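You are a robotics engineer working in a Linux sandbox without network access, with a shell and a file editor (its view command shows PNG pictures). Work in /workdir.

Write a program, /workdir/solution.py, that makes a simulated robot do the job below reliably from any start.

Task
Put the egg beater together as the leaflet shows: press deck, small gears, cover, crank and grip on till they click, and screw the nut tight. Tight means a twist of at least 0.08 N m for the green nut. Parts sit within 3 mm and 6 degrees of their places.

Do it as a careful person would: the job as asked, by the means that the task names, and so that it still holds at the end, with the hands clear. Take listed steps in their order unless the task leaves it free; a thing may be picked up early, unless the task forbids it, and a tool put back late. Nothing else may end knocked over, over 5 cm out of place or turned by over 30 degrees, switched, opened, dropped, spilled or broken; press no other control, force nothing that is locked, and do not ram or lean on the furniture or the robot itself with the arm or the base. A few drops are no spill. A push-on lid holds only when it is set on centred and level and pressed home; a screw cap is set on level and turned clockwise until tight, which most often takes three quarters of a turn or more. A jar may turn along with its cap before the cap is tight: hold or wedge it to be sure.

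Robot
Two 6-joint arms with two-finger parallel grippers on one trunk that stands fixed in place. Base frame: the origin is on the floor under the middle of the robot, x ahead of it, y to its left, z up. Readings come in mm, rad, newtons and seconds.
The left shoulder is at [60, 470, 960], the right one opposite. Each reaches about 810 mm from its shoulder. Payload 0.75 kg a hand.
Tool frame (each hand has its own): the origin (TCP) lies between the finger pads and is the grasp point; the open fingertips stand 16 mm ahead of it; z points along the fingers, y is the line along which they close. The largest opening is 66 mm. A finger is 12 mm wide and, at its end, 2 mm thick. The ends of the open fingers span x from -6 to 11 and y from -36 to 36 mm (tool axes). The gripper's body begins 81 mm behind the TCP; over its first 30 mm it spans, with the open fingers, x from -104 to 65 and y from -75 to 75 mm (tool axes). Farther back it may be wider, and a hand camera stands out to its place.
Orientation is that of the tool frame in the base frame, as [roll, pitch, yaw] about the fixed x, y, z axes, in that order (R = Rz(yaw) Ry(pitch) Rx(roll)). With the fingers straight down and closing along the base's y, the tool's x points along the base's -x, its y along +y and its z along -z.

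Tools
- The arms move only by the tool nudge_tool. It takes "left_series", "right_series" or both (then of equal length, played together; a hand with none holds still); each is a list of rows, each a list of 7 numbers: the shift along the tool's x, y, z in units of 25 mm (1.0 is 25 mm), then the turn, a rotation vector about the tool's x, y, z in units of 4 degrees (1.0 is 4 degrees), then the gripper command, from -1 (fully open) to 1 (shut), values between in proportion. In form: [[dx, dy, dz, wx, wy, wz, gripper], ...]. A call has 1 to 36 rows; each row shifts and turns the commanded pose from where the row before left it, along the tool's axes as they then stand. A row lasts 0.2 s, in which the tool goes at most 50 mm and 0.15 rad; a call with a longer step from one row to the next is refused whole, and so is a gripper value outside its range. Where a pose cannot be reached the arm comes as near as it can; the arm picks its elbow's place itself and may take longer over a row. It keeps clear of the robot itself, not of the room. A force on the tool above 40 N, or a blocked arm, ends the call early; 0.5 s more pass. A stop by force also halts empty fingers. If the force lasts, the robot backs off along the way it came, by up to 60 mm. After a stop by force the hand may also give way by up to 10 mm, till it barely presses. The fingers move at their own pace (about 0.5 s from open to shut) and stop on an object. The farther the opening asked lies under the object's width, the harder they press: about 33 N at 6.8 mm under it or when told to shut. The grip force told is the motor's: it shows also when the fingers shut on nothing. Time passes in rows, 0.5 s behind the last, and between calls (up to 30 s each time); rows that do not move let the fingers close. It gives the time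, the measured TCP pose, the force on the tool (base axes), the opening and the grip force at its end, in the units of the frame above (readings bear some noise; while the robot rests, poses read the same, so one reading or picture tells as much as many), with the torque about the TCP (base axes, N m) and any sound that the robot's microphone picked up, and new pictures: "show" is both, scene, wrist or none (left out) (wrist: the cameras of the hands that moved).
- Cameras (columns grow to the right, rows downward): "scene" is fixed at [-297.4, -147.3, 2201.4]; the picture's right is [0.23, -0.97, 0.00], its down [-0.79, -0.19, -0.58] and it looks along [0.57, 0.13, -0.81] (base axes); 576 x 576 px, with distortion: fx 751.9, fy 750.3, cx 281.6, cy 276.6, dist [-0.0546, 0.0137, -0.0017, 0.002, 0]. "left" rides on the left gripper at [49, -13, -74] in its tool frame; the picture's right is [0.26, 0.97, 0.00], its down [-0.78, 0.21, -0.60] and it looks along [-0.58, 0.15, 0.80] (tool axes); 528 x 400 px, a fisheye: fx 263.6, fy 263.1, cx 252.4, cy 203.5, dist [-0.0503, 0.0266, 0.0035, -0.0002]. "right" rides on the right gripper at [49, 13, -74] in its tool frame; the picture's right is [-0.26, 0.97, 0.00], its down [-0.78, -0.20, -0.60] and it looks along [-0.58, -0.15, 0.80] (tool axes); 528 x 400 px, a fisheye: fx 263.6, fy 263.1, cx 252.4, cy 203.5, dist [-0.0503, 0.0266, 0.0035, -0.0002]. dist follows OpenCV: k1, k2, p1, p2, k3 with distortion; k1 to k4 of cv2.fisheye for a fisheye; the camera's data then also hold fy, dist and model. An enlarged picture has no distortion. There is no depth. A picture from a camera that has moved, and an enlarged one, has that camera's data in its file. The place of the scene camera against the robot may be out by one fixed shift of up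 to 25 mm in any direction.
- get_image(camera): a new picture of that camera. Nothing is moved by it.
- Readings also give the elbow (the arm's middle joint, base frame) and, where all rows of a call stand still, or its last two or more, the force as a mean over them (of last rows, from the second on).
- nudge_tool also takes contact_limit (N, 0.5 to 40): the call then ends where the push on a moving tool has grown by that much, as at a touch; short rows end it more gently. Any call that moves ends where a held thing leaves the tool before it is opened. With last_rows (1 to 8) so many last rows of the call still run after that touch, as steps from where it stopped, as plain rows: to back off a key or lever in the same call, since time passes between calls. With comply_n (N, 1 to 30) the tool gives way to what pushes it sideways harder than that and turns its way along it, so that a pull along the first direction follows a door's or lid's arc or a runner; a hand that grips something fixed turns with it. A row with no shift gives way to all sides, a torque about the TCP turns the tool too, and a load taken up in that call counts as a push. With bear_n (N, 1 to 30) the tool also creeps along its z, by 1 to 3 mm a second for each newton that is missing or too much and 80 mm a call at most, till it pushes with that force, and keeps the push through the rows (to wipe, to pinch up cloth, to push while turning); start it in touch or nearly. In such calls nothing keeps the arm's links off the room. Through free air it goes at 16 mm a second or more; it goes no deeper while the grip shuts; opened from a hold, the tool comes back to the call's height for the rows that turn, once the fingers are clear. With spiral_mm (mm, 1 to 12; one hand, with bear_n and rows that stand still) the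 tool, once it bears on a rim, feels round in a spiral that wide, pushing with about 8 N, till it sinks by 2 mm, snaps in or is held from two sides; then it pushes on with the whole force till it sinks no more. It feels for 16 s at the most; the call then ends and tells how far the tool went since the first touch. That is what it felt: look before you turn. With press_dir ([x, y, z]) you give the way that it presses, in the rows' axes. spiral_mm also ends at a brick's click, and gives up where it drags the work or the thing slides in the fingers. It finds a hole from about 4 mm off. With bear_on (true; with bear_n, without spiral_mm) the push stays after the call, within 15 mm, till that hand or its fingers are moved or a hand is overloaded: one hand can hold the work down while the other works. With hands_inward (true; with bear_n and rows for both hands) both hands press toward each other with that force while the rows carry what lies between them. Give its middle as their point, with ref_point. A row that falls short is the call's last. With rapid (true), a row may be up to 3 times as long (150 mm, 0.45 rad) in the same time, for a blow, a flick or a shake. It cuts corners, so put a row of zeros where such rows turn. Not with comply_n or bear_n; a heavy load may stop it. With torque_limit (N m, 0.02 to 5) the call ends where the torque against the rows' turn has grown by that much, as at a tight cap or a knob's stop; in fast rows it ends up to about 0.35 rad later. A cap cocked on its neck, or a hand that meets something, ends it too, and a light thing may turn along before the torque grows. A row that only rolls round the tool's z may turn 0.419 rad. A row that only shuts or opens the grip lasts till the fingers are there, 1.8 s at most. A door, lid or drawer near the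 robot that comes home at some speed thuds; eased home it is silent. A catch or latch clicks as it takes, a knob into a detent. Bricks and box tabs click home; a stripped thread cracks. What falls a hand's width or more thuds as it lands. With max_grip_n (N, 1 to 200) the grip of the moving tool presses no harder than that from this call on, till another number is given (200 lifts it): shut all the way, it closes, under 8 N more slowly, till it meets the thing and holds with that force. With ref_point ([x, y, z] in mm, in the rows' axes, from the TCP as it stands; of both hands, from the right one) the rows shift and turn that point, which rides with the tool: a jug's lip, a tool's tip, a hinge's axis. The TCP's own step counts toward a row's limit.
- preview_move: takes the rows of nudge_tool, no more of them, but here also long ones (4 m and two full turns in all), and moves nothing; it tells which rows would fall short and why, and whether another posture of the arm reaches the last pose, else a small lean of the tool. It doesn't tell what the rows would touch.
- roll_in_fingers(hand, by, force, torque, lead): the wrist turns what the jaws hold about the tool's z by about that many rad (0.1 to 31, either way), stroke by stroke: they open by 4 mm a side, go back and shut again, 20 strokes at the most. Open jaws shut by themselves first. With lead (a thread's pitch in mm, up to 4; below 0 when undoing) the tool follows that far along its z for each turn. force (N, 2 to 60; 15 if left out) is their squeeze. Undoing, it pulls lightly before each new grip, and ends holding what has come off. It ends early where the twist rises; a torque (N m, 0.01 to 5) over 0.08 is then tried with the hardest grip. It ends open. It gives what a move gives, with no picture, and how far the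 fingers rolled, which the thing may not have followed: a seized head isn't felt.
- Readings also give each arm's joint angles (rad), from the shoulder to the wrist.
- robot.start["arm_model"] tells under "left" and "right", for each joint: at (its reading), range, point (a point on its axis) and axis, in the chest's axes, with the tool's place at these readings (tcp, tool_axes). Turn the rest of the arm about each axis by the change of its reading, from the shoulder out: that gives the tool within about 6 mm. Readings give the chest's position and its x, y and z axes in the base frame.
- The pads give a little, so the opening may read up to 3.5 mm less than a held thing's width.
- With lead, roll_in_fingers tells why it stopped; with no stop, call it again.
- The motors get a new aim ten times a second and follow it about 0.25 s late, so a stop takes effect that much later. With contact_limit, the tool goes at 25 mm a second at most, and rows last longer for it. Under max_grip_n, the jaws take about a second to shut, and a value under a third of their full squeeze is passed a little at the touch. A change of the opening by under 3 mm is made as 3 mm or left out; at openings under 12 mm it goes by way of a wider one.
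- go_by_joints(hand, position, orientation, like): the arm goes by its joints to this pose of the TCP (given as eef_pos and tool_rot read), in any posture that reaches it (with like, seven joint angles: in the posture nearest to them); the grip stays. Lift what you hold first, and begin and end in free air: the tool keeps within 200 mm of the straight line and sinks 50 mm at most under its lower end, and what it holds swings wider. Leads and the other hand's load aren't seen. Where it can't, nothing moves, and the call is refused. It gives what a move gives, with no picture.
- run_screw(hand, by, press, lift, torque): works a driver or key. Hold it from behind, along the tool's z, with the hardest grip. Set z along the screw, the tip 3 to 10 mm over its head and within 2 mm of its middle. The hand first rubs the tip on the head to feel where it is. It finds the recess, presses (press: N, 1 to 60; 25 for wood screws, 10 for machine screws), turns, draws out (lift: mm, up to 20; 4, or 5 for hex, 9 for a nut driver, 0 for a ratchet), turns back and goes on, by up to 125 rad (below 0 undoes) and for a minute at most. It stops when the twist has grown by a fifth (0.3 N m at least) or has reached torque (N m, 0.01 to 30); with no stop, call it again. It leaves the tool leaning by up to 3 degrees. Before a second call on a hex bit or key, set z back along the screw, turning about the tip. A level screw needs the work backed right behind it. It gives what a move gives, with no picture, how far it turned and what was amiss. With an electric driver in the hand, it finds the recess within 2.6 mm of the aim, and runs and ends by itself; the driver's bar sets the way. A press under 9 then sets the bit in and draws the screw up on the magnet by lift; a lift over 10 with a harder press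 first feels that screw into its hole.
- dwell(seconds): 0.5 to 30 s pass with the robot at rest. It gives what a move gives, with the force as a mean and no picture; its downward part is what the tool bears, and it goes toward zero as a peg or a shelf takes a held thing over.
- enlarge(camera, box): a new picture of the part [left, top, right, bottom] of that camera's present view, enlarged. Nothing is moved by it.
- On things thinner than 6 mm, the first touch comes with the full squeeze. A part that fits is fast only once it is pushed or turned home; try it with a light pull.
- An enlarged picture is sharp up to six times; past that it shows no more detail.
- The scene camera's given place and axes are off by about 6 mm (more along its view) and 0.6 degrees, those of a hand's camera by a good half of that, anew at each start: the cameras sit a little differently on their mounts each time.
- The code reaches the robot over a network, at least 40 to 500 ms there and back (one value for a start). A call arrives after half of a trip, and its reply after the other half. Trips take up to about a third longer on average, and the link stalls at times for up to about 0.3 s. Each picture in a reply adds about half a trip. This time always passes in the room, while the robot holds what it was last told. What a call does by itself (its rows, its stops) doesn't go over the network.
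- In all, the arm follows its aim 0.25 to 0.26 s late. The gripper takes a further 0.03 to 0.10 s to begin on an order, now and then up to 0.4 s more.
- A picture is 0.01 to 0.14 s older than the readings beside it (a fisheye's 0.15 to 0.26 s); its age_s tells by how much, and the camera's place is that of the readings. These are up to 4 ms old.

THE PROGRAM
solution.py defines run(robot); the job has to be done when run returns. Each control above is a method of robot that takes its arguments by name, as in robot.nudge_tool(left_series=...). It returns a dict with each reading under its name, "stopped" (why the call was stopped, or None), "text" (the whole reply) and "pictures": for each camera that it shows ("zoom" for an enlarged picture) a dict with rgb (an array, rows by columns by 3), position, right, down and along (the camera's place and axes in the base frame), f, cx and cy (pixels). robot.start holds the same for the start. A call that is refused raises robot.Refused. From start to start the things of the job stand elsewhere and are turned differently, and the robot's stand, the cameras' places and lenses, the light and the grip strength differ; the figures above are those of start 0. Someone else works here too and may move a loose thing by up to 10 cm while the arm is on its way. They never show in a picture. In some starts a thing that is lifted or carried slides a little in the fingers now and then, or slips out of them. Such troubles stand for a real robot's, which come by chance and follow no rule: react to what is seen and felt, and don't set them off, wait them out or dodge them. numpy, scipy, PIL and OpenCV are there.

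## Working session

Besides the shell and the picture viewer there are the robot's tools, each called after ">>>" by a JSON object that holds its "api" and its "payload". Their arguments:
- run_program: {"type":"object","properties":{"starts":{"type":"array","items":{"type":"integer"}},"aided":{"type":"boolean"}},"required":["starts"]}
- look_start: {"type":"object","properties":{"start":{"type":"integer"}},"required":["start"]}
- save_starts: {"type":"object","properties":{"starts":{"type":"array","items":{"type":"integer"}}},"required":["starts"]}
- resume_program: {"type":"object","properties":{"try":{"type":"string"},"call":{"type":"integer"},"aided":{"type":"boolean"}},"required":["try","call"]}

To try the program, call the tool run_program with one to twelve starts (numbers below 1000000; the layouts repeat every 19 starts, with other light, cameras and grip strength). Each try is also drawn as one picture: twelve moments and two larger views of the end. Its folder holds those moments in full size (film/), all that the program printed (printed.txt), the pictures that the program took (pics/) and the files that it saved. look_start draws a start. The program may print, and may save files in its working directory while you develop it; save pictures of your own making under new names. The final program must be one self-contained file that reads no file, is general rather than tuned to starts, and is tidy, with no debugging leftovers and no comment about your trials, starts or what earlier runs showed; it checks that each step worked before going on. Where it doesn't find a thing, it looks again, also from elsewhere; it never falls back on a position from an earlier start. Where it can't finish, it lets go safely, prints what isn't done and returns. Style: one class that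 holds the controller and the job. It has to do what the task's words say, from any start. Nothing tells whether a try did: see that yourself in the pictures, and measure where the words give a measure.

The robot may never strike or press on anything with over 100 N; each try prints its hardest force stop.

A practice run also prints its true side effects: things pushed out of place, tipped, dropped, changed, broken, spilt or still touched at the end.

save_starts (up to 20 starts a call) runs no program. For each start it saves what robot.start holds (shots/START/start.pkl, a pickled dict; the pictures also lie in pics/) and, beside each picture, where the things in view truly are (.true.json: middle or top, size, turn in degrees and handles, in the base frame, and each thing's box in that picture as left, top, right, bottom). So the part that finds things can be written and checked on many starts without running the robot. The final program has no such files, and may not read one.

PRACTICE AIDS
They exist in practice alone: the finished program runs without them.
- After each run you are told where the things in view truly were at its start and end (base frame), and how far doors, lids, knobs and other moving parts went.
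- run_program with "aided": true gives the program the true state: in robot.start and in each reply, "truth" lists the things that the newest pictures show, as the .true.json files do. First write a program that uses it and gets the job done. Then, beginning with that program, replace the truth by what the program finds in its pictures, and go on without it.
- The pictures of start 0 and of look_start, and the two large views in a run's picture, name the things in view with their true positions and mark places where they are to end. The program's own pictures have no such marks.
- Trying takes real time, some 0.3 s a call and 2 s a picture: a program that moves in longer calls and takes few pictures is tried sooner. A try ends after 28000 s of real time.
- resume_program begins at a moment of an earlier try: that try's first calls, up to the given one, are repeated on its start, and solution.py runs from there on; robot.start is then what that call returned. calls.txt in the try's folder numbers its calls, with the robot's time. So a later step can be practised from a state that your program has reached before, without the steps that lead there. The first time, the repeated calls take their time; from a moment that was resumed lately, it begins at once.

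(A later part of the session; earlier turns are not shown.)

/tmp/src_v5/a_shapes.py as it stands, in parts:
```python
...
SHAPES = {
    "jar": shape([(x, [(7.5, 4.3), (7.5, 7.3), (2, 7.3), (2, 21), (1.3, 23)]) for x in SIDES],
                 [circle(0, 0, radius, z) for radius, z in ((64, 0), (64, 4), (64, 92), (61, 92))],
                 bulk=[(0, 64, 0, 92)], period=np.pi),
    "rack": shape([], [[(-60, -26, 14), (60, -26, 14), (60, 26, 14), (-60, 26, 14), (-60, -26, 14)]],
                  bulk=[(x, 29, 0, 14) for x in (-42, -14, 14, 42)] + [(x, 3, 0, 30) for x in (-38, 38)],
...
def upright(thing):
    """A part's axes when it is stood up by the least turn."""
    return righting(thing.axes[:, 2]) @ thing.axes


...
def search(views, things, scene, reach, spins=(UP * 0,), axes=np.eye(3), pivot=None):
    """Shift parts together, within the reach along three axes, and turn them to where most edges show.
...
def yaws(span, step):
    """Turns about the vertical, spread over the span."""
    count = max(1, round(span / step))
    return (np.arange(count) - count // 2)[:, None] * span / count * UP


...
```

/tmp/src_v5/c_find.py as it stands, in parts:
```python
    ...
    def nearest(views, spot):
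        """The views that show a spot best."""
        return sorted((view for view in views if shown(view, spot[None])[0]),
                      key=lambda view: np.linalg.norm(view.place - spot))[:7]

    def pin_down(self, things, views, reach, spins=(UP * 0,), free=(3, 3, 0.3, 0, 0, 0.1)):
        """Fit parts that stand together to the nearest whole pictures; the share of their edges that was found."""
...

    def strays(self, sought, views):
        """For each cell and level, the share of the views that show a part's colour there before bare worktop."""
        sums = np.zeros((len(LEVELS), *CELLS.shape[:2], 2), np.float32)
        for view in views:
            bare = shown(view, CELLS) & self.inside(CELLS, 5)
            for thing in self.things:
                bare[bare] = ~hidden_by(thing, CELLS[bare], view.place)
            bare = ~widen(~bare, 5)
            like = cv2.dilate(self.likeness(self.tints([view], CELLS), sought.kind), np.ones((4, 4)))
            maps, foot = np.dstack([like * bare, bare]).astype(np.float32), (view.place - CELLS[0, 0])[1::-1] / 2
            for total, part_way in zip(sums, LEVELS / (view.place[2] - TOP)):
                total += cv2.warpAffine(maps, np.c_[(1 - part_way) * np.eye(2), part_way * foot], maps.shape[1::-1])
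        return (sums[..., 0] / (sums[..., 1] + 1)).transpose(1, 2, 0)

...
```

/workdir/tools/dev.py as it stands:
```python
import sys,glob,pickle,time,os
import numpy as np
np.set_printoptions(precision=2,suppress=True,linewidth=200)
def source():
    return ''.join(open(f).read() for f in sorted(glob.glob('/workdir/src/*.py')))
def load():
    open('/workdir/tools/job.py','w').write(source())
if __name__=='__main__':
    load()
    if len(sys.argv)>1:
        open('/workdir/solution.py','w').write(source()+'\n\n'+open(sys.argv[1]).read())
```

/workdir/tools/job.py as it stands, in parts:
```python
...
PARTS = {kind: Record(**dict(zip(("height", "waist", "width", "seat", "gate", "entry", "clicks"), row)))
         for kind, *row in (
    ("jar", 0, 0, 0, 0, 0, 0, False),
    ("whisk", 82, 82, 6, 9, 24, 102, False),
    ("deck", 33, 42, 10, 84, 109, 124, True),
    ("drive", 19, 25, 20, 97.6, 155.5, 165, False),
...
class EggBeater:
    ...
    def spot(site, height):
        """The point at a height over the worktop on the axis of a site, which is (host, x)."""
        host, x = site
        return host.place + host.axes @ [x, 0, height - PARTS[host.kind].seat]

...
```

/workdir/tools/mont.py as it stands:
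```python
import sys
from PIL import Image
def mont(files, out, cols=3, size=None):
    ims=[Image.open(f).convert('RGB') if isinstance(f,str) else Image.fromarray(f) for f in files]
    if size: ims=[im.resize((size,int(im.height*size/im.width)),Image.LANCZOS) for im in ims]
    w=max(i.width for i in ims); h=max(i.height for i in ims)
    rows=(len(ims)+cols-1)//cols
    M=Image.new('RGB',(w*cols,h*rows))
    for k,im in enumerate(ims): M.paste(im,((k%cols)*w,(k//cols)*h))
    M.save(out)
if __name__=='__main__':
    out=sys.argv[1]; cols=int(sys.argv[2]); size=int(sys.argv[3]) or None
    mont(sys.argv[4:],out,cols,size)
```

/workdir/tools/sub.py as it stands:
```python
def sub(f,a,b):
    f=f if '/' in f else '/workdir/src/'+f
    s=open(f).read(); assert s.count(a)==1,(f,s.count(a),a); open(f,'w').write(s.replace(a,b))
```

```bash
cd /workdir; cat runs/036_start115/printed.txt | head -60; ls runs/036_start115 | head; sed -n 1,140p src/a_shapes.py
```

```text
the jar is not where it was; looking again
the jar is not where it was; looking again
the crank has slipped from the right hand; looking again
the crank does not go home; looking again
there is no place for the crank; looking again
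the left hand cannot reach [ 510.    2. 1074.]; looking again
there is no place for the crank; looking again
the left hand cannot reach [ 509.    2. 1077.]; looking again
there is no place for the crank; looking again
the left hand cannot reach [ 508.    2. 1073.]; looking again
Given up: the left hand cannot reach [ 508.    2. 1073.]. Not put on: crank, nut, grip. The nut is not tight.
While clearing up, there is no place for the crank.
calls.txt
film
film.png
pics
printed.txt
solution.py


def circle(x, y, radius, z):
    """The corners of a level circle; the radius may be a function of the angle."""
    angles = np.linspace(0, 2 * np.pi, 193)
    radii = radius(angles) if callable(radius) else radius
    return np.c_[x + radii * np.cos(angles), y + radii * np.sin(angles), z + 0 * angles]


def teeth(count):
    """The edges of a gear's teeth."""
    pitch = 0.625 * count
    tooth = np.array([[pitch - 1.55, -1.15, 8], [pitch + 1.25, -0.42, 8], [pitch + 1.25, 0.42, 8],
                      [pitch - 1.55, 1.15, 8]])
    edges = [tooth, (tooth - 8 * UP)[1:3], [tooth[1], tooth[1] - 8 * UP], [tooth[2], tooth[2] - 8 * UP]]
    return [edge @ turn([0, 0, 2 * np.pi * k / count]) for k in range(count) for edge in edges]


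def shape(lathes, edges=(), blocks=(), bulk=(), period=0.0, wires=(), rough=()):
    """A part's form, with its origin in the middle of its foot.

    lathes: (x, [(radius, z), ...]), turned solids that show edges and hide things.
    edges: further edges, each as a chain of corners.
    blocks: (x, radius, low z, high z), further cylinders that hide things.
    bulk: further such cylinders, which are only in the hands' way.
    period: the turn after which the part looks the same; 0 if it is round.
    wires: the middle lines of thin wires, each as a chain of corners.
    rough: what whole pictures show of the further edges, if these are too fine for them.
    """
    rims, blocks, cones = [], list(blocks), []
    for x, profile in lathes:
        rims += [circle(x, 0, radius, z) for radius, z in profile]
        for (r0, z0), (r1, z1) in zip(profile, profile[1:]):
            if z1 > z0:
                cones.append((x, r0, z0, r1, z1))
                blocks.append((x, min(r0, r1), z0, z1))
    fine, rough = (np.concatenate([along(edge) for edge in [*more, *rims]], 1) for more in (edges, rough or edges))
    return Record(fine=fine, rough=rough, cones=cones, blocks=blocks, bulk=blocks + list(bulk),
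                  wires=[along(wire, 1.0) for wire in wires], period=period,
                  middle=np.array([19 * (period > 4), 0, fine[0, :, 2].max() / 2]))


def along(corners, gap=0.5):
    """Evenly spaced points on a chain of corners, and its direction there."""
    corners = np.asarray(corners, float)
    steps = np.diff(corners, axis=0)
    ends = np.cumsum(np.linalg.norm(steps, axis=1))
    count = max(1, round(ends[-1] / gap))
    at = (np.arange(count) + 0.5) * ends[-1] / count
    piece = np.searchsorted(ends, at)
    tangents = unit(steps[piece])
    return corners[piece + 1] - tangents * (ends[piece] - at)[:, None], tangents


def flutes(angles):
    return 12.75 + 0.45 * np.cos(12 * angles)


SIDES = (-30.0, 30.0)
WIRE = 0.85
LOOP = [(5.3, 13.3), (17.4, 17), (22.5, 28.7), (20.8, 51.5), (4.1, 72)]
SHAPES = {
    "jar": shape([(x, [(7.5, 4.3), (7.5, 7.3), (2, 7.3), (2, 21), (1.3, 23)]) for x in SIDES],
                 [circle(0, 0, radius, z) for radius, z in ((64, 0), (64, 4), (64, 92), (61, 92))],
                 bulk=[(0, 64, 0, 92)], period=np.pi),
    "rack": shape([], [[(-60, -26, 14), (60, -26, 14), (60, 26, 14), (-60, 26, 14), (-60, -26, 14)]],
                  bulk=[(x, 29, 0, 14) for x in (-42, -14, 14, 42)] + [(x, 3, 0, 30) for x in (-38, 38)],
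                  period=np.pi),
    "whisk": shape([(0, [(6.5, 0), (6.5, 16), (3, 20.3), (3, 104.3), (1.1, 108)])],
                   bulk=[(0, 25, 12, 62), (0, 12, 62, 75)], period=np.pi / 3,
                   wires=[[radius * heading(k * np.pi / 3) + z * UP for radius, z in LOOP] for k in range(6)]),
    "deck": shape([(0, [(60, 0), (60, 8), (66, 8), (66, 13)]),
                   (0, [(5, 13), (5, 58.3), (4, 59.5), (3, 59.5), (3, 69.8), (1.7, 71.4)])],
                  [circle(x, 0, 3.65, 13) for x in SIDES] + [circle(0, 0, 43.4, 19.4), circle(0, 0, 46.4, 18)],
                  bulk=[(0, 46.4, 13, 19.4)], period=np.pi),
    "drive": shape([(0, [(10, 8), (10, 33.5), (9.3, 34.2), (8, 34.2), (8, 45.2), (7.2, 46)])],
                   [circle(0, 0, 5.3, 46), *teeth(32)], [(0, 19.5, 0, 8)], [(0, 21, 0, 8)], np.pi / 16,
                   rough=[circle(0, 0, radius, z) for radius, z in ((20.6, 0), (20.2, 8), (5.3, 46))]),
    "gear": shape([(0, [(7, 8), (7, 18)])], [circle(0, 0, 3.15, 18), *teeth(16)],
                  [(0, 9.5, 0, 8)], [(0, 11, 0, 8)], np.pi / 8,
                  rough=[circle(0, 0, radius, z) for radius, z in ((10.6, 0), (10.2, 8), (3.15, 18))]),
    "cover": shape([(0, [(51, 0), (51, 23), (50, 24), (16, 24), (16, 32), (15, 33)])],
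                   [circle(0, 0, 10.6, 33)]),
    "crank": shape([(0, [(14.1, 0), (14.1, 12)]), (50, [(3, 8), (3, 25.3), (2, 26.7)])],
                   [circle(0, 0, 8.2, 12)] + [[(14, y, z), (58, y, z)] for y in (-7, 7) for z in (0.5, 7.7)],
                   [(x, 6.9, 0, 7.6) for x in range(13, 55, 5)], [(53, 9.5, 0, 8)], 2 * np.pi),
    "grip": shape([(0, [(9.15, 0), (9.15, 20.5), (10.55, 24.5), (9.3, 28.5), (5, 30.5)])],
                  [circle(0, 0, 3.3, 0)], bulk=[(0, 10.6, 21, 29)]),
    "nut": shape([], [circle(0, 0, flutes, 0.8), circle(0, 0, flutes, 13), circle(0, 0, 10, 16)]
                 + [[13.2 * heading(k * np.pi / 6) + z * UP for z in (1, 13)] for k in range(12)],
                 [(0, 12.2, 0, 13), (0, 10, 13, 16)], [(0, 13.2, 0, 14)], np.pi / 6),
}


def part(kind, place, axes=np.eye(3)):
    """A part at a pose, with the grasps tried on it; its edges count only from its floor up, a height over its foot."""
    return Record(kind=kind, place=np.array(place, float), axes=np.array(axes, float), floor=0.0, tried=[],
                  fallen=False)


def is_lying(thing):
    return thing.axes[2, 2] < 0.5


def upright(thing):
    """A part's axes when it is stood up by the least turn."""
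    return righting(thing.axes[:, 2]) @ thing.axes


def middle(thing):
    return thing.place + thing.axes @ SHAPES[thing.kind].middle


def outline(thing, eye, stride, rough):
    """Points along a part's edges as seen from the eye, and their tangents."""
    model = SHAPES[thing.kind]
    eye = (eye - thing.place) @ thing.axes
    pieces = [model.rough if rough else model.fine]
    for x, r0, z0, r1, z1 in model.cones:
        toward = eye - [x, 0, z0]
        cosine = (r0 + (r1 - r0) / (z1 - z0) * toward[2]) / np.hypot(*toward[:2])
        for side in (-1, 1) * (abs(cosine) < 0.9).item():
            out = heading(bearing(toward) + side * np.arccos(cosine))
            pieces.append(along([[x, 0, z0] + r0 * out, [x, 0, z1] + r1 * out]))
    for points, tangents in model.wires:
        out = WIRE * unit(np.cross(tangents, eye - points))
        pieces += [(points + out, tangents), (points - out, tangents)]
    points, tangents = (np.concatenate(piece)[::stride] for piece in zip(*pieces))
    above = points[:, 2] >= thing.floor
    return thing.place + points[above] @ thing.axes.T, tangents[above] @ thing.axes.T


def hidden_by(thing, points, eye):
    """Which points a part hides from the eye."""
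    start = (points - thing.place) @ thing.axes
    ray = (eye - points) @ thing.axes + 1e-9
    hidden = np.zeros(len(points), bool)
    for x, radius, low, high in SHAPES[thing.kind].blocks:
        ends = (np.array([[low + 0.03], [high - 0.03]]) - start[:, 2]) / ray[:, 2]
        first, last = np.maximum(ends.min(0), 0), np.minimum(ends.max(0), 1)
```

```bash
cd /workdir; cat tools/devjob.py | head -120; cat tools/dry.py | head -120
```

```text
from dev import *; from job import *
from PIL import Image
import copy,traceback
NAMES=dict(drive='drive gear',gear='small gear',grip='crank grip',nut='green nut',cover='gear cover',crank='crank arm',deck='gear deck',whisk='beater whisk',jar='beating jar',rack='whisk rack')
class Dev(EggBeater):
    """dev helpers: keep views, checkpoint state for resume"""
    def __init__(s,robot):
        s.calls=0; s.kept=[]; s.raw=robot; s.log=[]; s.nshow=0; outer=s
        class W:
            start=robot.start; Refused=getattr(robot,'Refused',Exception)
            def __getattr__(w,n):
                def f(**k):
                    outer.calls+=1; r=getattr(robot,n)(**k)
                    if 'truth' in r: outer.note_truth(r['truth'])
                    return r
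                return f
        s.truth={}
        if robot.start.get('clock',1)==0: super().__init__(W())
        else: s.robot=W()
        if 'truth' in robot.start: s.note_truth(robot.start['truth'])
    def note_truth(s,T):
        for n in {t['name'] for t in T}:
            new=[t for t in T if t['name']==n]
            if n in('small gear','beater whisk') and len(new)==1 and len(s.truth.get(n,[]))==2:
                old=s.truth[n]; k=int(np.argmin([np.linalg.norm(np.subtract(o['centre'],new[0]['centre'])) for o in old])); old[k]=new[0]
            else: s.truth[n]=new
    def make_view(s,hand,reply):
        v=super().make_view(hand,reply); (p,)=reply['pictures'].values(); v.given=(p['position'],np.c_[p['right'],p['down'],p['along']],*s.read_pose(hand))
        return v
    def take(s,r):
        n=len(s.sounds); super().take(r)
        for x in s.sounds[n:]: print('   SOUND',s.calls,x)
        if getattr(s,'verbose',0): print('     TEXT',[l for l in r['text'].splitlines() if not l.startswith(('left_','right_','chest','clock'))])
        if r['stopped']: print('   STOPPED',s.calls,r['stopped'])
        for h in HANDS:
            a=s.arms[h]
            if a.command is not None: s.log.append((s.calls,h,s.joints(h),a.command.copy(),np.r_[r[h+'_wrist_force'],r[h+'_wrist_torque']]))
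    def from_truth(s):
        s.things=[]
        for kind,n in NAMES.items():
            for t in s.truth[n]:
                c=np.array(t['centre']); yaw=t['yaw']*DEG
                R=turn([0,0,yaw]); p=np.array([c[0],c[1],t['foot_top_z'][0]])
                if kind=='crank': p-=23*R[:,0]
                if kind=='grip': R=turn([0,0,yaw-100*DEG])@turn([0,87*DEG,0]); p=c-15*R[:,2]
                s.things.append(part(kind,p,R))
        s.built=s.things[:0]+[s.get('jar')]; d=s.get('deck').place
        s.area=Record(back=max(t.place[0]+SHAPES[t.kind].bulk[-1][1] for t in s.things)+10,left=d[1]+.4*d[0]+140,front=min(t.place[0] for t in s.things)-50)
    def get(s,kind,k=0): return [t for t in getattr(s,'parts',s.things) if t.kind==kind][k]
    def keep(s,tag,v):
        v.tag=tag; v.tool=s.pose(v.hand); s.kept.append(v); Image.fromarray(v.rgb).save(f'k{len(s.kept)-1:03d}_{tag}.png'); return v
    def show(s,tag,views,things,found):
        name=f's{s.nshow:03d}_{tag}_{things[0].kind}'; s.nshow+=1
        print(f'[{s.calls}]',name,fmt(things[0].place),'tilt',fmt(things[0].axes[:2,2]/DEG),'yaw',round(bearing(things[0].axes[:,0])/DEG,1),'found',' '.join('%d/%d'%tuple(x) for x in np.reshape(found,(-1,2))))
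        if not views: return
        mont([overlay(v,things,s.things,k=1.5) for v in views],name+'.jpg',len(views))
        pickle.dump(dict(views=[Record(**{k:x for k,x in vars(v).items() if k!='gradients'}) for v in views],things=s.things,shown=things,built=s.built,arms=s.arms),open(name+'.pkl','wb'))
    def trace(s,tag,hand,place,axes,push=0):
        a=s.arms[hand]; pt=a.hold[0] if a.load is not None else np.zeros(3); d,w=s.miss(hand,place,axes,pt)
        print(f'  {tag}{s.calls}',fmt(-d),'r',fmt(-w/DEG),'P%.0f'%push,'F',fmt(s.reading[hand+'_wrist_force'],0))
    def dump(s): pickle.dump(dict(views=s.kept,arms=s.arms,truth=s.truth,log=s.log),open('kept.pkl','wb'))
    def checkpoint(s,name):
        print('CHECKPOINT',name,'call',s.calls)
        pickle.dump({k:v for k,v in vars(s).items() if k not in('robot','raw','kept','log')},open(f'cp_{name}.pkl','wb'))
    def restore(s,path):
        vars(s).update(pickle.load(open(path,'rb')))
        for h,a in s.arms.items():
            if a.play[0,1]>1.2*DEG: a.play=PLAY.copy()
            if not hasattr(a,'joints'):
                n=int(path.split('_start')[1].split('/')[0]); st=pickle.load(open(f'/workdir/shots/{n}/start.pkl','rb')); r=s.reading; s.reading=st; m=s.make_arm(h).mount; s.reading=r
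                a.errors[12:15]+=a.mount[0]-m[0]; a.errors[15:18]+=turn_of(a.mount[1]@m[1].T); a.mount=m
        for t in s.things: vars(t).setdefault('covered',False)
        if getattr(s,'raw',None) is not None and 'left_joint angles' in s.raw.start: s.reading=s.raw.start
        n=len(s.sounds); EggBeater.take(s,s.reading); del s.sounds[n:]
def fmt(v,n=1): return ' '.join(f'{x:.{n}f}' for x in v)
def ball(c,r): return np.asarray(c,float)+r*np.r_[np.eye(3),-np.eye(3)]
def overlay(v,things,scene=None,k=2,flip=True):
    im=cv2.resize(v.rgb,None,fx=k,fy=k,interpolation=cv2.INTER_CUBIC)
    for i,t in enumerate(things):
        pts,px,n=visible_edges(v,t,scene or things)
        for p in px: cv2.circle(im,tuple(int(x) for x in np.round(((p+.5)*k-.5)*8)),7,(0,255,255) if i==0 else (255,0,255),-1,cv2.LINE_AA,3)
    return np.ascontiguousarray(im[::-1,::-1]) if flip and v.hand!='scene' else im
from mont import mont
def say_truth(j,*kinds):
    for k in kinds:
        for t in j.truth[NAMES[k]]: print('   TRUE',k,t['centre'],t['foot_top_z'],t['yaw'])
def _done(s,t):
    print('DONE',t.kind,'clock',s.reading['clock'],'calls',s.calls); say_truth(s,t.kind,'jar')
Dev.trace_done=_done
def _trouble(s):
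    print('TROUBLE at call',s.calls,'clock',s.reading['clock']); s.ntrouble=getattr(s,'ntrouble',0)+1
    if s.ntrouble>5: raise RuntimeError('too many troubles')
def _survey(s,views):
    pickle.dump(dict(views=views,arms=s.arms,truth=s.truth),open(f'survey{s.calls}.pkl','wb'))
Dev.trace_trouble=_trouble; Dev.trace_survey=_survey
def say_truth(j,*kinds):
    for k in kinds:
        for t in j.truth.get(NAMES[k],[]): print('   TRUE',k,t['centre'],t['foot_top_z'],t['yaw'])

def _twist(s,h,hold,nut):
    tcp,tool=s.pose(h); F=np.array(s.reading[h+'_wrist_force']); p=tcp+tool@hold; tz=s.reading[h+'_wrist_torque'][2]+np.cross(tcp-p,F)[2]/1000
    print(f'    tw{s.calls} hand {bearing(tool[:,2])/DEG:.0f} w {s.opening(h)} Tz {tz:.2f} F {fmt(F,0)} p {fmt(p)} tilt {fmt([np.arccos(-tool[2,2])/DEG,tool[2,1]/DEG])}')
def _stroke(s,h,nut,height):
    t=''
    if s.truth:
        T=lambda k:s.truth[NAMES[k]][0]
        yaw=T('nut')['yaw']-T('jar')['yaw']; last=getattr(s,'last',None); went=0 if last is None else (last-yaw+60)%360-60; s.last=yaw; s.total=getattr(s,'total',0)+went
        t=f"TRUE went {went:.0f} total {s.total:.0f} z {T('nut')['foot_top_z'][0]:.0f} jar {fmt(T('jar')['centre'][:2],0)} yaw {T('jar')['yaw']:.0f} tilt {T('jar')['tilt']} crank {T('crank')['yaw']:.0f}"
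    print(f'STROKE [{s.calls}] t {s.reading["clock"]:.0f} height {height:.2f} at {fmt(nut.place[:2])}',t)
Dev.trace_twist=_twist; Dev.trace_stroke=_stroke
_stock=Dev.take_stock
def _take_stock(s,views):
    if s.things: _survey(s,views)
    _stock(s,views)
Dev.take_stock=_take_stock
def dev_run(robot):
    out=sys.stdout; sys.stdout=open('log.txt','w',buffering=1); j=Dev(robot)
    try: j.work(); say_truth(j,*NAMES)
    except Exception: traceback.print_exc(file=sys.stdout)
    finally: j.dump(); sys.stdout.flush(); sys.stdout=out
"""kinematic dry run of the planner on true layouts: dry.py LAYOUTS [seed]; seed>0 moves parts about"""
import sys,json; sys.path.insert(0,'/workdir/tools')
from devjob import *
class Dry(EggBeater):
    def __init__(s,n,seed):
        st=pickle.load(open(f'/workdir/shots/{n}/start.pkl','rb')); s.rng=rng=np.random.default_rng(seed*100+n)
        super().__init__(Record(start=st)); s.reading=dict(st); s.notes=[]; s.worst=99
        T=json.load(open(f'/workdir/shots/{n}/pics/000_scene.true.json')); T=T if isinstance(T,list) else T['things']
        for h in ('left','right'):
            for t in json.load(open(f'/workdir/shots/{n}/pics/000_{h}.true.json')): 
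                if not isinstance(t,str) and not any(o['name']==t['name'] and o['centre']==t['centre'] for o in T): T.append(t)
        s.truth={}; Dev.note_truth(s,T); s.get=lambda k,i=0:[t for t in s.things if t.kind==k][i]
        parts=s.parts; Dev.from_truth(s); s.parts=list(s.things)
        d=s.get('deck').place; dial=[t for t in T if 'dial' in t['name'] and 'pivot' in t]
        front=dial[0]['pivot'][0]-3 if dial else FRONT[n]
        s.area=Record(front=front,back=front+308,left=d[1]+.4*d[0]+172)
        for a in s.arms.values():
            a.errors=rng.normal(size=len(ERROR_SPREAD))*ERROR_SPREAD*0.5; a.command=a.joints.copy()
        if 'fallen' in sys.argv:
            t=s.get('whisk')
            for _ in range(2000):
                c=np.r_[rng.uniform([s.area.front,-50],[s.area.back,300]),TOP+18.6]; R=turn(rng.uniform(0,7)*UP)@turn([0,93*DEG,0])@turn([0,0,np.pi/6]); g=part('whisk',c-54*R[:,2],R); P=part_points(g)
                if s.inside(P,0).all() and min(distance_to(o,P).min() for o in s.things if o is not t)>2: t.place,t.axes=g.place,g.axes; s.notes.append(f'({c[0]:.0f},{c[1]:.0f}@{bearing(R[:,2])/DEG:.0f})'); break
        elif seed:
            for t in s.things:
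                if t.kind in('deck','cover','crank','drive','gear','nut','grip') and rng.random()<0.6:
                    for _ in range(200):
                        g=part(t.kind,t.place,t.axes); displace(g,rng.uniform(30,100)*heading(rng.uniform(0,7)),rng.uniform(-1,1)*(3.14 if t.kind!='deck' else .5)*UP,middle(t)); P=part_points(g)
                        if s.inside(P,0).all() and min(distance_to(o,P*[1,1,0]+(TOP+3)*UP).min() for o in s.things if o is not t and o.kind!='whisk')>25: t.place,t.axes=g.place,g.axes; break
    def take(s,r):
        if not hasattr(s,'notes'): return super().take(r)
        for h,a in s.arms.items():
            if a.load is not None:
                tcp,tool=s.pose(h); a.load.place,a.load.axes=tcp+tool@a.hold[0],tool@a.hold[1]
    def synchronise(s,h,c): pass
    def lags(s,h,q): return np.zeros((2,6))
    def bend(s,h,q,p): return 0
    def learn_play(s,*a): pass
    def send(s,h,commands,rest=0,**o):
        a=s.arms[h]; a.joints=a.command=commands[-1]
        w=33*(1-a.grip)
        s.reading[h+'_grip_width']=w if w>1 else PARTS[s.current.kind].width-1
        s.take(None); return True
    def locate(s,h,t): s.current=t
    def sight(s,*a): pass
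    def gauge(s,h,nut,site): s.current=nut; return 0
    def stroke(s,*a):
        s.nb=getattr(s,'nb',0)+1; r=super().stroke(*a); return r if s.nb<3 else None
    def sink(s,h,place,axes,force,gate=5): s.move(h,(place,axes)); s.sounds.append('snap'); return 0
    def survey(s,*a):
        for h in HANDS: s.park(h)
    def take_stock(s,v): pass
    def trace_trouble(s):
        s.ntrouble=getattr(s,'ntrouble',0)+1
        if DEBUG: traceback.print_exc()
        if s.ntrouble>3: raise RuntimeError('too many')
    def plan(s,t,g):
        w=super().plan(t,g); s.notes.append(f"{t.kind}{w.hand[0].upper()}{'' if w.goal.rise else '*'}{w.ease:.0f}"); return w
    def put_on(s,t,site):
        if 'fallen' in sys.argv and t.kind=='deck': raise StopIteration
        super().put_on(t,site)
    def plan_twist(s,*a):
        h,g=super().plan_twist(*a); s.notes.append(f'twist{h[0].upper()}{g[0][0]/DEG:.0f}/{10*len(g)-10}'); return h,g
FRONT={}
DEBUG='v' in sys.argv
if __name__=='__main__':
    import io,contextlib
    seeds=eval(sys.argv[2]) if len(sys.argv)>2 else [0]
    for seed in seeds:
      for n in eval(sys.argv[1]):
        j=Dry(n,seed); t0=time.time(); buf=io.StringIO()
        with contextlib.redirect_stdout(buf):
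            try:
                for h in HANDS: j.park(h)
                j.assemble()
                for h in HANDS: j.park(h)
            except StopIteration: pass
            except Exception as e: print('FAILED again',repr(e)); DEBUG and traceback.print_exc()
        print(n,seed,f'{time.time()-t0:.0f}s',' '.join(j.notes),*['\n     '+l for l in buf.getvalue().splitlines() if 'again' in l],flush=True)
```

```bash
cd /workdir; ls runs/028_start{5,8,16,18}/stage*.pkl | tr '\n' ' '; sed -n 140,330p src/a_shapes.py
```

```text
runs/028_start16/stage0156.pkl runs/028_start16/stage0265.pkl runs/028_start16/stage0377.pkl runs/028_start16/stage0493.pkl runs/028_start16/stage0602.pkl runs/028_start16/stage0718.pkl runs/028_start16/stage0825.pkl runs/028_start16/stage0961.pkl runs/028_start16/stage1071.pkl runs/028_start16/stage1115.pkl runs/028_start16/stage1149.pkl runs/028_start16/stage1231.pkl runs/028_start16/stage1338.pkl runs/028_start18/stage0161.pkl runs/028_start18/stage0270.pkl runs/028_start18/stage0388.pkl runs/028_start18/stage0517.pkl runs/028_start18/stage0586.pkl runs/028_start18/stage0697.pkl runs/028_start18/stage0832.pkl runs/028_start18/stage0947.pkl runs/028_start18/stage1063.pkl runs/028_start18/stage1174.pkl runs/028_start18/stage1276.pkl runs/028_start5/stage0192.pkl runs/028_start5/stage0306.pkl runs/028_start5/stage0425.pkl runs/028_start5/stage0541.pkl runs/028_start5/stage0656.pkl runs/028_start5/stage0767.pkl runs/028_start5/stage0882.pkl runs/028_start5/stage1001.pkl runs/028_start5/stage1113.pkl runs/028_start5/stage1214.pkl runs/028_start8/stage0159.pkl runs/028_start8/stage0268.pkl runs/028_start8/stage0382.pkl runs/028_start8/stage0511.pkl runs/028_start8/stage0627.pkl runs/028_start8/stage0744.pkl runs/028_start8/stage0856.pkl runs/028_start8/stage0967.pkl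 runs/028_start8/stage1099.pkl runs/028_start8/stage1206.pkl         first, last = np.maximum(ends.min(0), 0), np.minimum(ends.max(0), 1)
        flat = start[:, :2] - [x, 0]
        nearest = np.clip(-(flat * ray[:, :2]).sum(1) / (ray[:, :2] ** 2).sum(1), first, last)
        hidden |= (first < last) & (np.linalg.norm(flat + nearest[:, None] * ray[:, :2], axis=1)
                                    < radius - 0.05)
    return hidden


def distance_to(thing, points):
    """How far points are from a part; below 0 inside it."""
    local = (points - thing.place) @ thing.axes
    gaps = []
    for x, radius, low, high in SHAPES[thing.kind].bulk:
        aside = np.hypot(local[:, 0] - x, local[:, 1]) - radius
        if thing.kind == "jar":
            aside = np.maximum(aside, -3 - aside)
        over = np.maximum(low - local[:, 2], local[:, 2] - high)
        gaps.append(np.where(np.minimum(aside, over) > 0, np.hypot(aside, over), np.maximum(aside, over)))
    return np.min(gaps, axis=0)


# The fingertip's lower corner, and one finger as half-spaces a x + b y + c z <= d with y from its
# inner face outward, both in the tool's axes.
TIP = np.array([8.5, 0.0, 15.5])
FINGER = np.array([[0, -1, 0, 0.5], [0, 0, 1, 17], [0, 0, -1, 75], [0, 1, 0.45, 10.7],
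                   [1, 0, 0.28, 14], [-1, 0, 0.36, 10.5]])


def box(*sides, gap=12):
    """Points that fill a box."""
    return np.stack(np.meshgrid(*[np.linspace(low, high, 2 + int((high - low) / gap))
                                  for low, high in sides]), -1).reshape(-1, 3)


FINGER_POINTS = np.concatenate([
    box((-3.5 - 0.36 * back, 8.5 + 0.3 * back), (0, min(2.3 + 0.43 * back, 27)), (15.5 - back,) * 2,
        gap=4 + back / 8) for back in (0, 3, 6, 10, 14, 19, 24, 30, 37, 45, 53, 62, 75)])
BODY_POINTS = np.concatenate([box((40, 64), (-24, 24), (-90, -69)), box((-112, -55), (-24, 24), (-134, -95), gap=20),
                              box((-30, 28), (-72, 72), (-110, -70), gap=20),
                              box((-30, 30), (-30, 30), (-230, -130), gap=31)])


def hand_points(opening):
    """Points that stand for a hand, in the tool's axes."""
    finger = FINGER_POINTS + [0, opening / 2, 0]
    return np.concatenate([finger, finger * [1, -1, 1], BODY_POINTS])


def part_points(thing):
    """Points that stand for a part."""
    rims = [circle(x, 0, radius, z)[::8] for x, radius, *levels in SHAPES[thing.kind].bulk for z in levels]
    return thing.place + np.concatenate(rims) @ thing.axes.T


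def hidden_by_fingers(hand, points, eye):
    """Which points the fingers of a hand, given as (TCP, axes, opening), hide from the eye."""
    tcp, axes, opening = hand
    hidden = np.zeros(len(points), bool)
    for side in (-1, 1):
        mirror = np.array([1, side, 1])
        start = (points - tcp) @ axes * mirror - [0, opening / 2, 0]
        ray = (eye - points) @ axes * mirror
        room, rate = FINGER[:, 3] - start @ FINGER[:, :3].T, ray @ FINGER[:, :3].T + 1e-12
        first = np.where(rate < 0, room / rate, 0).max(1)
        last = np.where(rate > 0, room / rate, 1).min(1)
        hidden |= np.maximum(first, 0) < np.minimum(last, 1)
    return hidden


def shown(view, points):
    """Which points, of an array of any shape, a whole picture shows from near enough."""
    pixels = project(view, points)
    seen = ((pixels > 0) & (pixels < np.array(view.rgb.shape[1::-1]) - 1)).all(-1)
    seen &= (np.linalg.norm(pixels - view.centre, axis=-1) < 265) & (np.linalg.norm(points - view.place, axis=-1) < 450)
    for hand in view.hands:
        seen[seen] = ~hidden_by_fingers(hand, points[seen], view.place)
    return seen


def contrast(view, sigma):
    """The picture's colour gradients, by columns and by rows."""
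    cache = vars(view).setdefault("gradients", {})
    if sigma not in cache:
        smooth = blur(np.sqrt(view.rgb.astype(np.float32) + 8), sigma)
        grey = smooth.mean(2, keepdims=True)
        smooth = grey + 1.6 * (smooth - grey)
        cache[sigma] = [cv2.Sobel(smooth, cv2.CV_32F, *order, scale=sigma / 8)
                        for order in ((1, 0), (0, 1))]
    return cache[sigma]


def edge_strength(view, pixels, normals, sigma):
    """How plainly an edge with these normals runs through these pixels, from 0 to 1."""
    by_x, by_y = (sample(image, pixels) for image in contrast(view, sigma))
    nx, ny = normals[..., :1], normals[..., 1:]
    across = ((by_x * nx + by_y * ny) ** 2).sum(2)
    along = ((by_y * nx - by_x * ny) ** 2).sum(2)
    strength = np.sqrt(np.maximum(across - 3 * along, 0))
    return strength / (strength + 0.35)


def project_edges(view, points, tangents):
    """The pixels of edge points, and the edges' normals there."""
    pixels = project(view, points)
    return pixels, unit(project(view, points + 0.01 * tangents) - pixels)[..., ::-1] * [1, -1]


def visible_edges(view, thing, scene):
    """The edge points of a part that the view shows, with their pixels and normals."""
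    scale = view.focal[0] / np.linalg.norm(thing.place - view.place)
    points, tangents = outline(thing, view.place, max(1, round(9 / scale)), view.dist is not None)
    pixels, normals = project_edges(view, points, tangents)
    seen = ((pixels > 4) & (pixels < np.array(view.rgb.shape[1::-1]) - 5)).all(1)
    seen &= (points - view.place) @ view.axes[:, 2] > 10
    for other in scene:
        seen[seen] = ~hidden_by(other, points[seen], view.place)
    for hand in view.hands:
        seen[seen] = ~hidden_by_fingers(hand, points[seen], view.place)
    return points[seen], pixels[seen], normals[seen]


def pixel_slopes(view, points):
    """How the pixels of points move with the points."""
    pixels = project(view, points)
    return np.stack([project(view, points + 0.01 * axis) - pixels for axis in np.eye(3)], -1) / 0.01


def displace(thing, shift, spin, pivot):
    rotation = turn(spin)
    thing.place = pivot + rotation @ (thing.place - pivot) + shift
    thing.axes = rotation @ thing.axes


def search(views, things, scene, reach, spins=(UP * 0,), axes=np.eye(3), pivot=None):
    """Shift parts together, within the reach along three axes, and turn them to where most edges show.

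    Returns the shift and a score of the edges.
    """
    step = max(0.4, max(reach) / 10)
    shifts = np.stack(np.meshgrid(*[np.arange(-int(r / step), int(r / step) + 1) * step
                                    for r in reach]), -1).reshape(-1, 3) @ axes.T
    scores = np.zeros((len(spins), len(shifts)))
    pivot = middle(things[0]) if pivot is None else pivot
    for score, spin in zip(scores, spins):
        for thing in things:
            displace(thing, 0, spin, pivot)
        for view in views:
            for thing in things:
                points, pixels, normals = visible_edges(view, thing, scene)
                if len(points):
                    few = slice(None, None, 1 + len(points) // 200)
                    moved = pixels[few, None] + shifts @ pixel_slopes(view, points[few]).transpose(0, 2, 1)
                    scale = view.focal[0] / np.linalg.norm(thing.place - view.place)
                    sigma = int(np.clip(0.45 * step * scale + 0.5, 1, 4))
                    score += (edge_strength(view, moved, normals[few, None], sigma) - 0.15).sum(0) * few.step
        for thing in things:
            displace(thing, 0, -spin, pivot)
    scores *= 1 - 0.06 * (shifts ** 2).sum(1) / max(reach) ** 2
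    spin, shift = np.unravel_index(scores.argmax(), scores.shape)
    for thing in things:
        displace(thing, shifts[shift], spins[spin], pivot)
    return shifts[shift], scores.max()


def tumble(views, kind, spot, strays, count=900):
    """The likeliest few poses of a part that lies any way up near a spot.

    Random poses are jostled, ever more gently, toward where the views show edges and the part's colour.
    """
    random, centre = np.random.default_rng(0), SHAPES[kind].middle
    edges = np.concatenate([outline(part(kind, -centre), 400 * heading(angle), 1, True) for angle in (0, 1.6)], 1)
    edges = edges[:, random.choice(edges.shape[1], 100, replace=False)]
    size = np.linalg.norm(edges[0], axis=1).max()

    def merit(spots, turns, sigma):
        points, tangents = edges[:, None] @ turns.inv().as_matrix()
        points += spots[:, None]
        cells = np.round((points - CELLS[0, 0] - LEVELS[0] * UP) / [2, 2, 6]).astype(int)
        colour = strays[tuple(np.clip(cells, 0, np.array(strays.shape) - 1).T)].T
        plain = np.mean([edge_strength(view, *project_edges(view, points, tangents), sigma) for view in views], 0)
        return np.where(points[..., 2] > TOP - 2, plain + 0.3 * colour, -0.3).mean(1)

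    spots, turns = np.tile(spot, (count, 1)), Rotation.from_quat(random.normal(size=(count, 4)))
    for sigma, spread in ((3, 0.22), (3, 0.11), (2, 0.07), (2, 0.045), (1, 0.03), (1, 0.02)):
        best = merit(spots, turns, sigma)
        for _ in range(20):
            shifts, spins = spread * random.normal(size=(2, *spots.shape))
            tried = spots + size / 2 * shifts, Rotation.from_rotvec(spins) * turns
            merits = merit(*tried, sigma)
            better = merits > best
            best[better], spots[better], turns[better] = merits[better], tried[0][better], tried[1][better]
```

```bash
cd /workdir; sed -n 330,430p src/a_shapes.py
cat > /tmp/p6.py <<'E'
import sys; sys.path.insert(0,'/workdir/tools')
from sub import sub
sub('a_shapes.py','''                  fallen=False)''','''                  fallen=False, site=None)''')
sub('c_find.py','''    def strays(self, sought, views):''','''    def find_perched(self, thing, views):
        """Find a part that has stayed on its site's pin, at any height; the share of its edges that was found."""
        spec = PARTS[thing.kind]
        thing.place, thing.axes = self.spot(thing.site, (spec.seat + spec.gate) / 2), upright(thing)
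        search(self.nearest(views, thing.place), [thing], [thing, *self.things], (0, 0, (spec.gate - spec.seat) / 2),
               yaws(SHAPES[thing.kind].period, 0.1), pivot=thing.place)
        return self.pin_down([thing], views, 1.5, free=(1, 1, 2, 0.03, 0.03, 0.1))

    def strays(self, sought, views):''')
E
python3 /tmp/p6.py; python3 tools/dev.py >/dev/null; ls tools | tr '\n' ' '; head -20 tools/dev.py
```

```text
            best[better], spots[better], turns[better] = merits[better], tried[0][better], tried[1][better]
        order = np.argsort(-best)[:len(best) * 3 // 5]
        spots, turns = spots[order], turns[order]
    guesses = []
    for spot, axes in zip(spots, turns.as_matrix()):
        guess = part(kind, spot - axes @ centre, axes)
        if all(np.abs(np.r_[middle(other) - spot, size * (other.axes - axes)[:, 2]]).max() > 8 for other in guesses):
            guesses.append(guess)
    return guesses[:5]


def glance(view, things, scene, reach):
    """How far across one view parts lie from where they are thought to, and the score of their edges there."""
    shift, score = search([view], things, scene, (reach, reach, 0), axes=view.axes)
    for thing in things:
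        thing.place = thing.place - shift
    return np.r_[(shift @ view.axes)[:2], score]


def triangulate(views, groups, glances):
    """Shift groups of parts, and the second of two views a little, to suit the glances at them."""
    rows, sides = [np.diag([0.25] * 3 * len(groups) + [0.6] * 3)], [np.zeros(3 * len(groups) + 3)]
    for g, pair in enumerate(glances):
        for v, (view, (*shift, score)) in enumerate(zip(views, pair)):
            weight = 3 * np.clip(score / 25, 0, 1)
            rows.append(weight * np.kron(np.r_[np.eye(len(groups))[g], -v], view.axes.T[:2]))
            sides.append(weight * np.array(shift))
    shifts = np.linalg.lstsq(np.concatenate(rows), np.concatenate(sides), rcond=None)[0].reshape(-1, 3)
    for things, shift in zip([*groups, views[1:]], shifts):
        for thing in things:
            thing.place = thing.place + shift


def yaws(span, step):
    """Turns about the vertical, spread over the span."""
    count = max(1, round(span / step))
    return (np.arange(count) - count // 2)[:, None] * span / count * UP


def fit(views, groups, scene, widths=WIDTHS, slack=8.0):
    """Move groups of parts, and all views but the first a little, until the edges lie on those seen.

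    A group is (parts, pivot, spreads of the shift and the turn in base axes). For each group and
    view, the number of edge points found and the number sought are returned.
    """
    loose = slack * np.array([0.25] * 3 + [0.05 * DEG] * 3)
    spreads = np.concatenate([group[2] for group in groups] + [0 * loose] + [loose] * (len(views) - 1))
    total = np.zeros(len(spreads))
    found = np.zeros((len(groups), len(views), 2))
    for width in widths:
        normal, pull = np.eye(len(total)), -total
        found[:] = 0
        for v, view in enumerate(views):
            for g, (things, pivot, _) in enumerate(groups):
                for thing in things:
                    points, pixels, normals = visible_edges(view, thing, scene)
                    if not len(points):
                        continue
                    slopes = np.einsum("na,nai->ni", normals, pixel_slopes(view, points))
                    scale = np.linalg.norm(slopes, axis=1).mean()
                    offsets, weights = nearest_edges(view, pixels, normals, max(width * scale, 1.0))
                    found[g, v] += (weights > 0.2).sum(), len(points)
                    rows = np.zeros((len(points), len(total)))
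                    rows[:, 6 * g:6 * g + 6] = np.c_[slopes, np.cross(points - pivot, slopes)]
                    at = 6 * (len(groups) + v)
                    rows[:, at:at + 6] = -np.c_[slopes, np.cross(points - view.place, slopes)]
                    rows *= spreads
                    weights = weights / max(width * scale, 1.5) ** 2
                    normal += (rows * weights[:, None]).T @ rows
                    pull = pull + rows.T @ (weights * offsets)
        step = np.linalg.solve(normal, pull) * (1.4 if width > 0.2 else 1)
        total = total + step
        step = (step * spreads).reshape(-1, 6)
        for (things, pivot, _), change in zip(groups, step):
            for thing in things:
                displace(thing, change[:3], change[3:], pivot)
        for view, change in zip(views, step[len(groups):]):
            displace(view, change[:3], change[3:], view.place)
    return found


def share(found):
    """The share of the edge points sought that a fit found; a handful of points counts for little."""
    return found[..., 0].sum() / max(found[..., 1].sum(), 80)


def nearest_edges(view, pixels, normals, width):
    """For each edge point, the offset in pixels to the edge that it most likely is, and its weight."""
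    offsets = np.arange(-int(2.5 * width) - 2, int(2.5 * width) + 3, dtype=float)
    tangents = normals[:, ::-1] * [-1, 1]
    strength = np.mean([edge_strength(view, (pixels + shift * tangents)[:, None]
                                      + offsets[:, None] * normals[:, None], normals[:, None], 1)
                        for shift in (-2.0, 0.0, 2.0)], 0)
    before, middle, after = strength[:, :-2], strength[:, 1:-1], strength[:, 2:]
    peaks = (middle > before) & (middle >= after)
    fine = offsets[1:-1] + peaks * (after - before) / (2 * np.maximum(2 * middle - before - after, 1e-6))
    merit = peaks * middle * np.exp(-0.5 * (fine / width) ** 2)
    best = np.arange(len(pixels)), merit.argmax(1)
    return fine[best], merit[best]

__pycache__ ana1.py ana2.py ana3.py base.py dev.py devjob.py dropjob.py dry.py faultjob.py final.py final_v1.py final_v2.py final_v3.py final_v4.py final_v5.py fing.py geo.py huntbench.py jarbench.py job.py lay.py lg.sh meas.py mont.py off.py planbench.py prof.py replay.py sightbench.py stub_dev.py sub.py t1.py t2.py tab.py tri.py tw.py import sys,glob,pickle,time,os
import numpy as np
np.set_printoptions(precision=2,suppress=True,linewidth=200)
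def source():
    return ''.join(open(f).read() for f in sorted(glob.glob('/workdir/src/*.py')))
def load():
    open('/workdir/tools/job.py','w').write(source())
if __name__=='__main__':
    load()
    if len(sys.argv)>1:
        open('/workdir/solution.py','w').write(source()+'\n\n'+open(sys.argv[1]).read())
```

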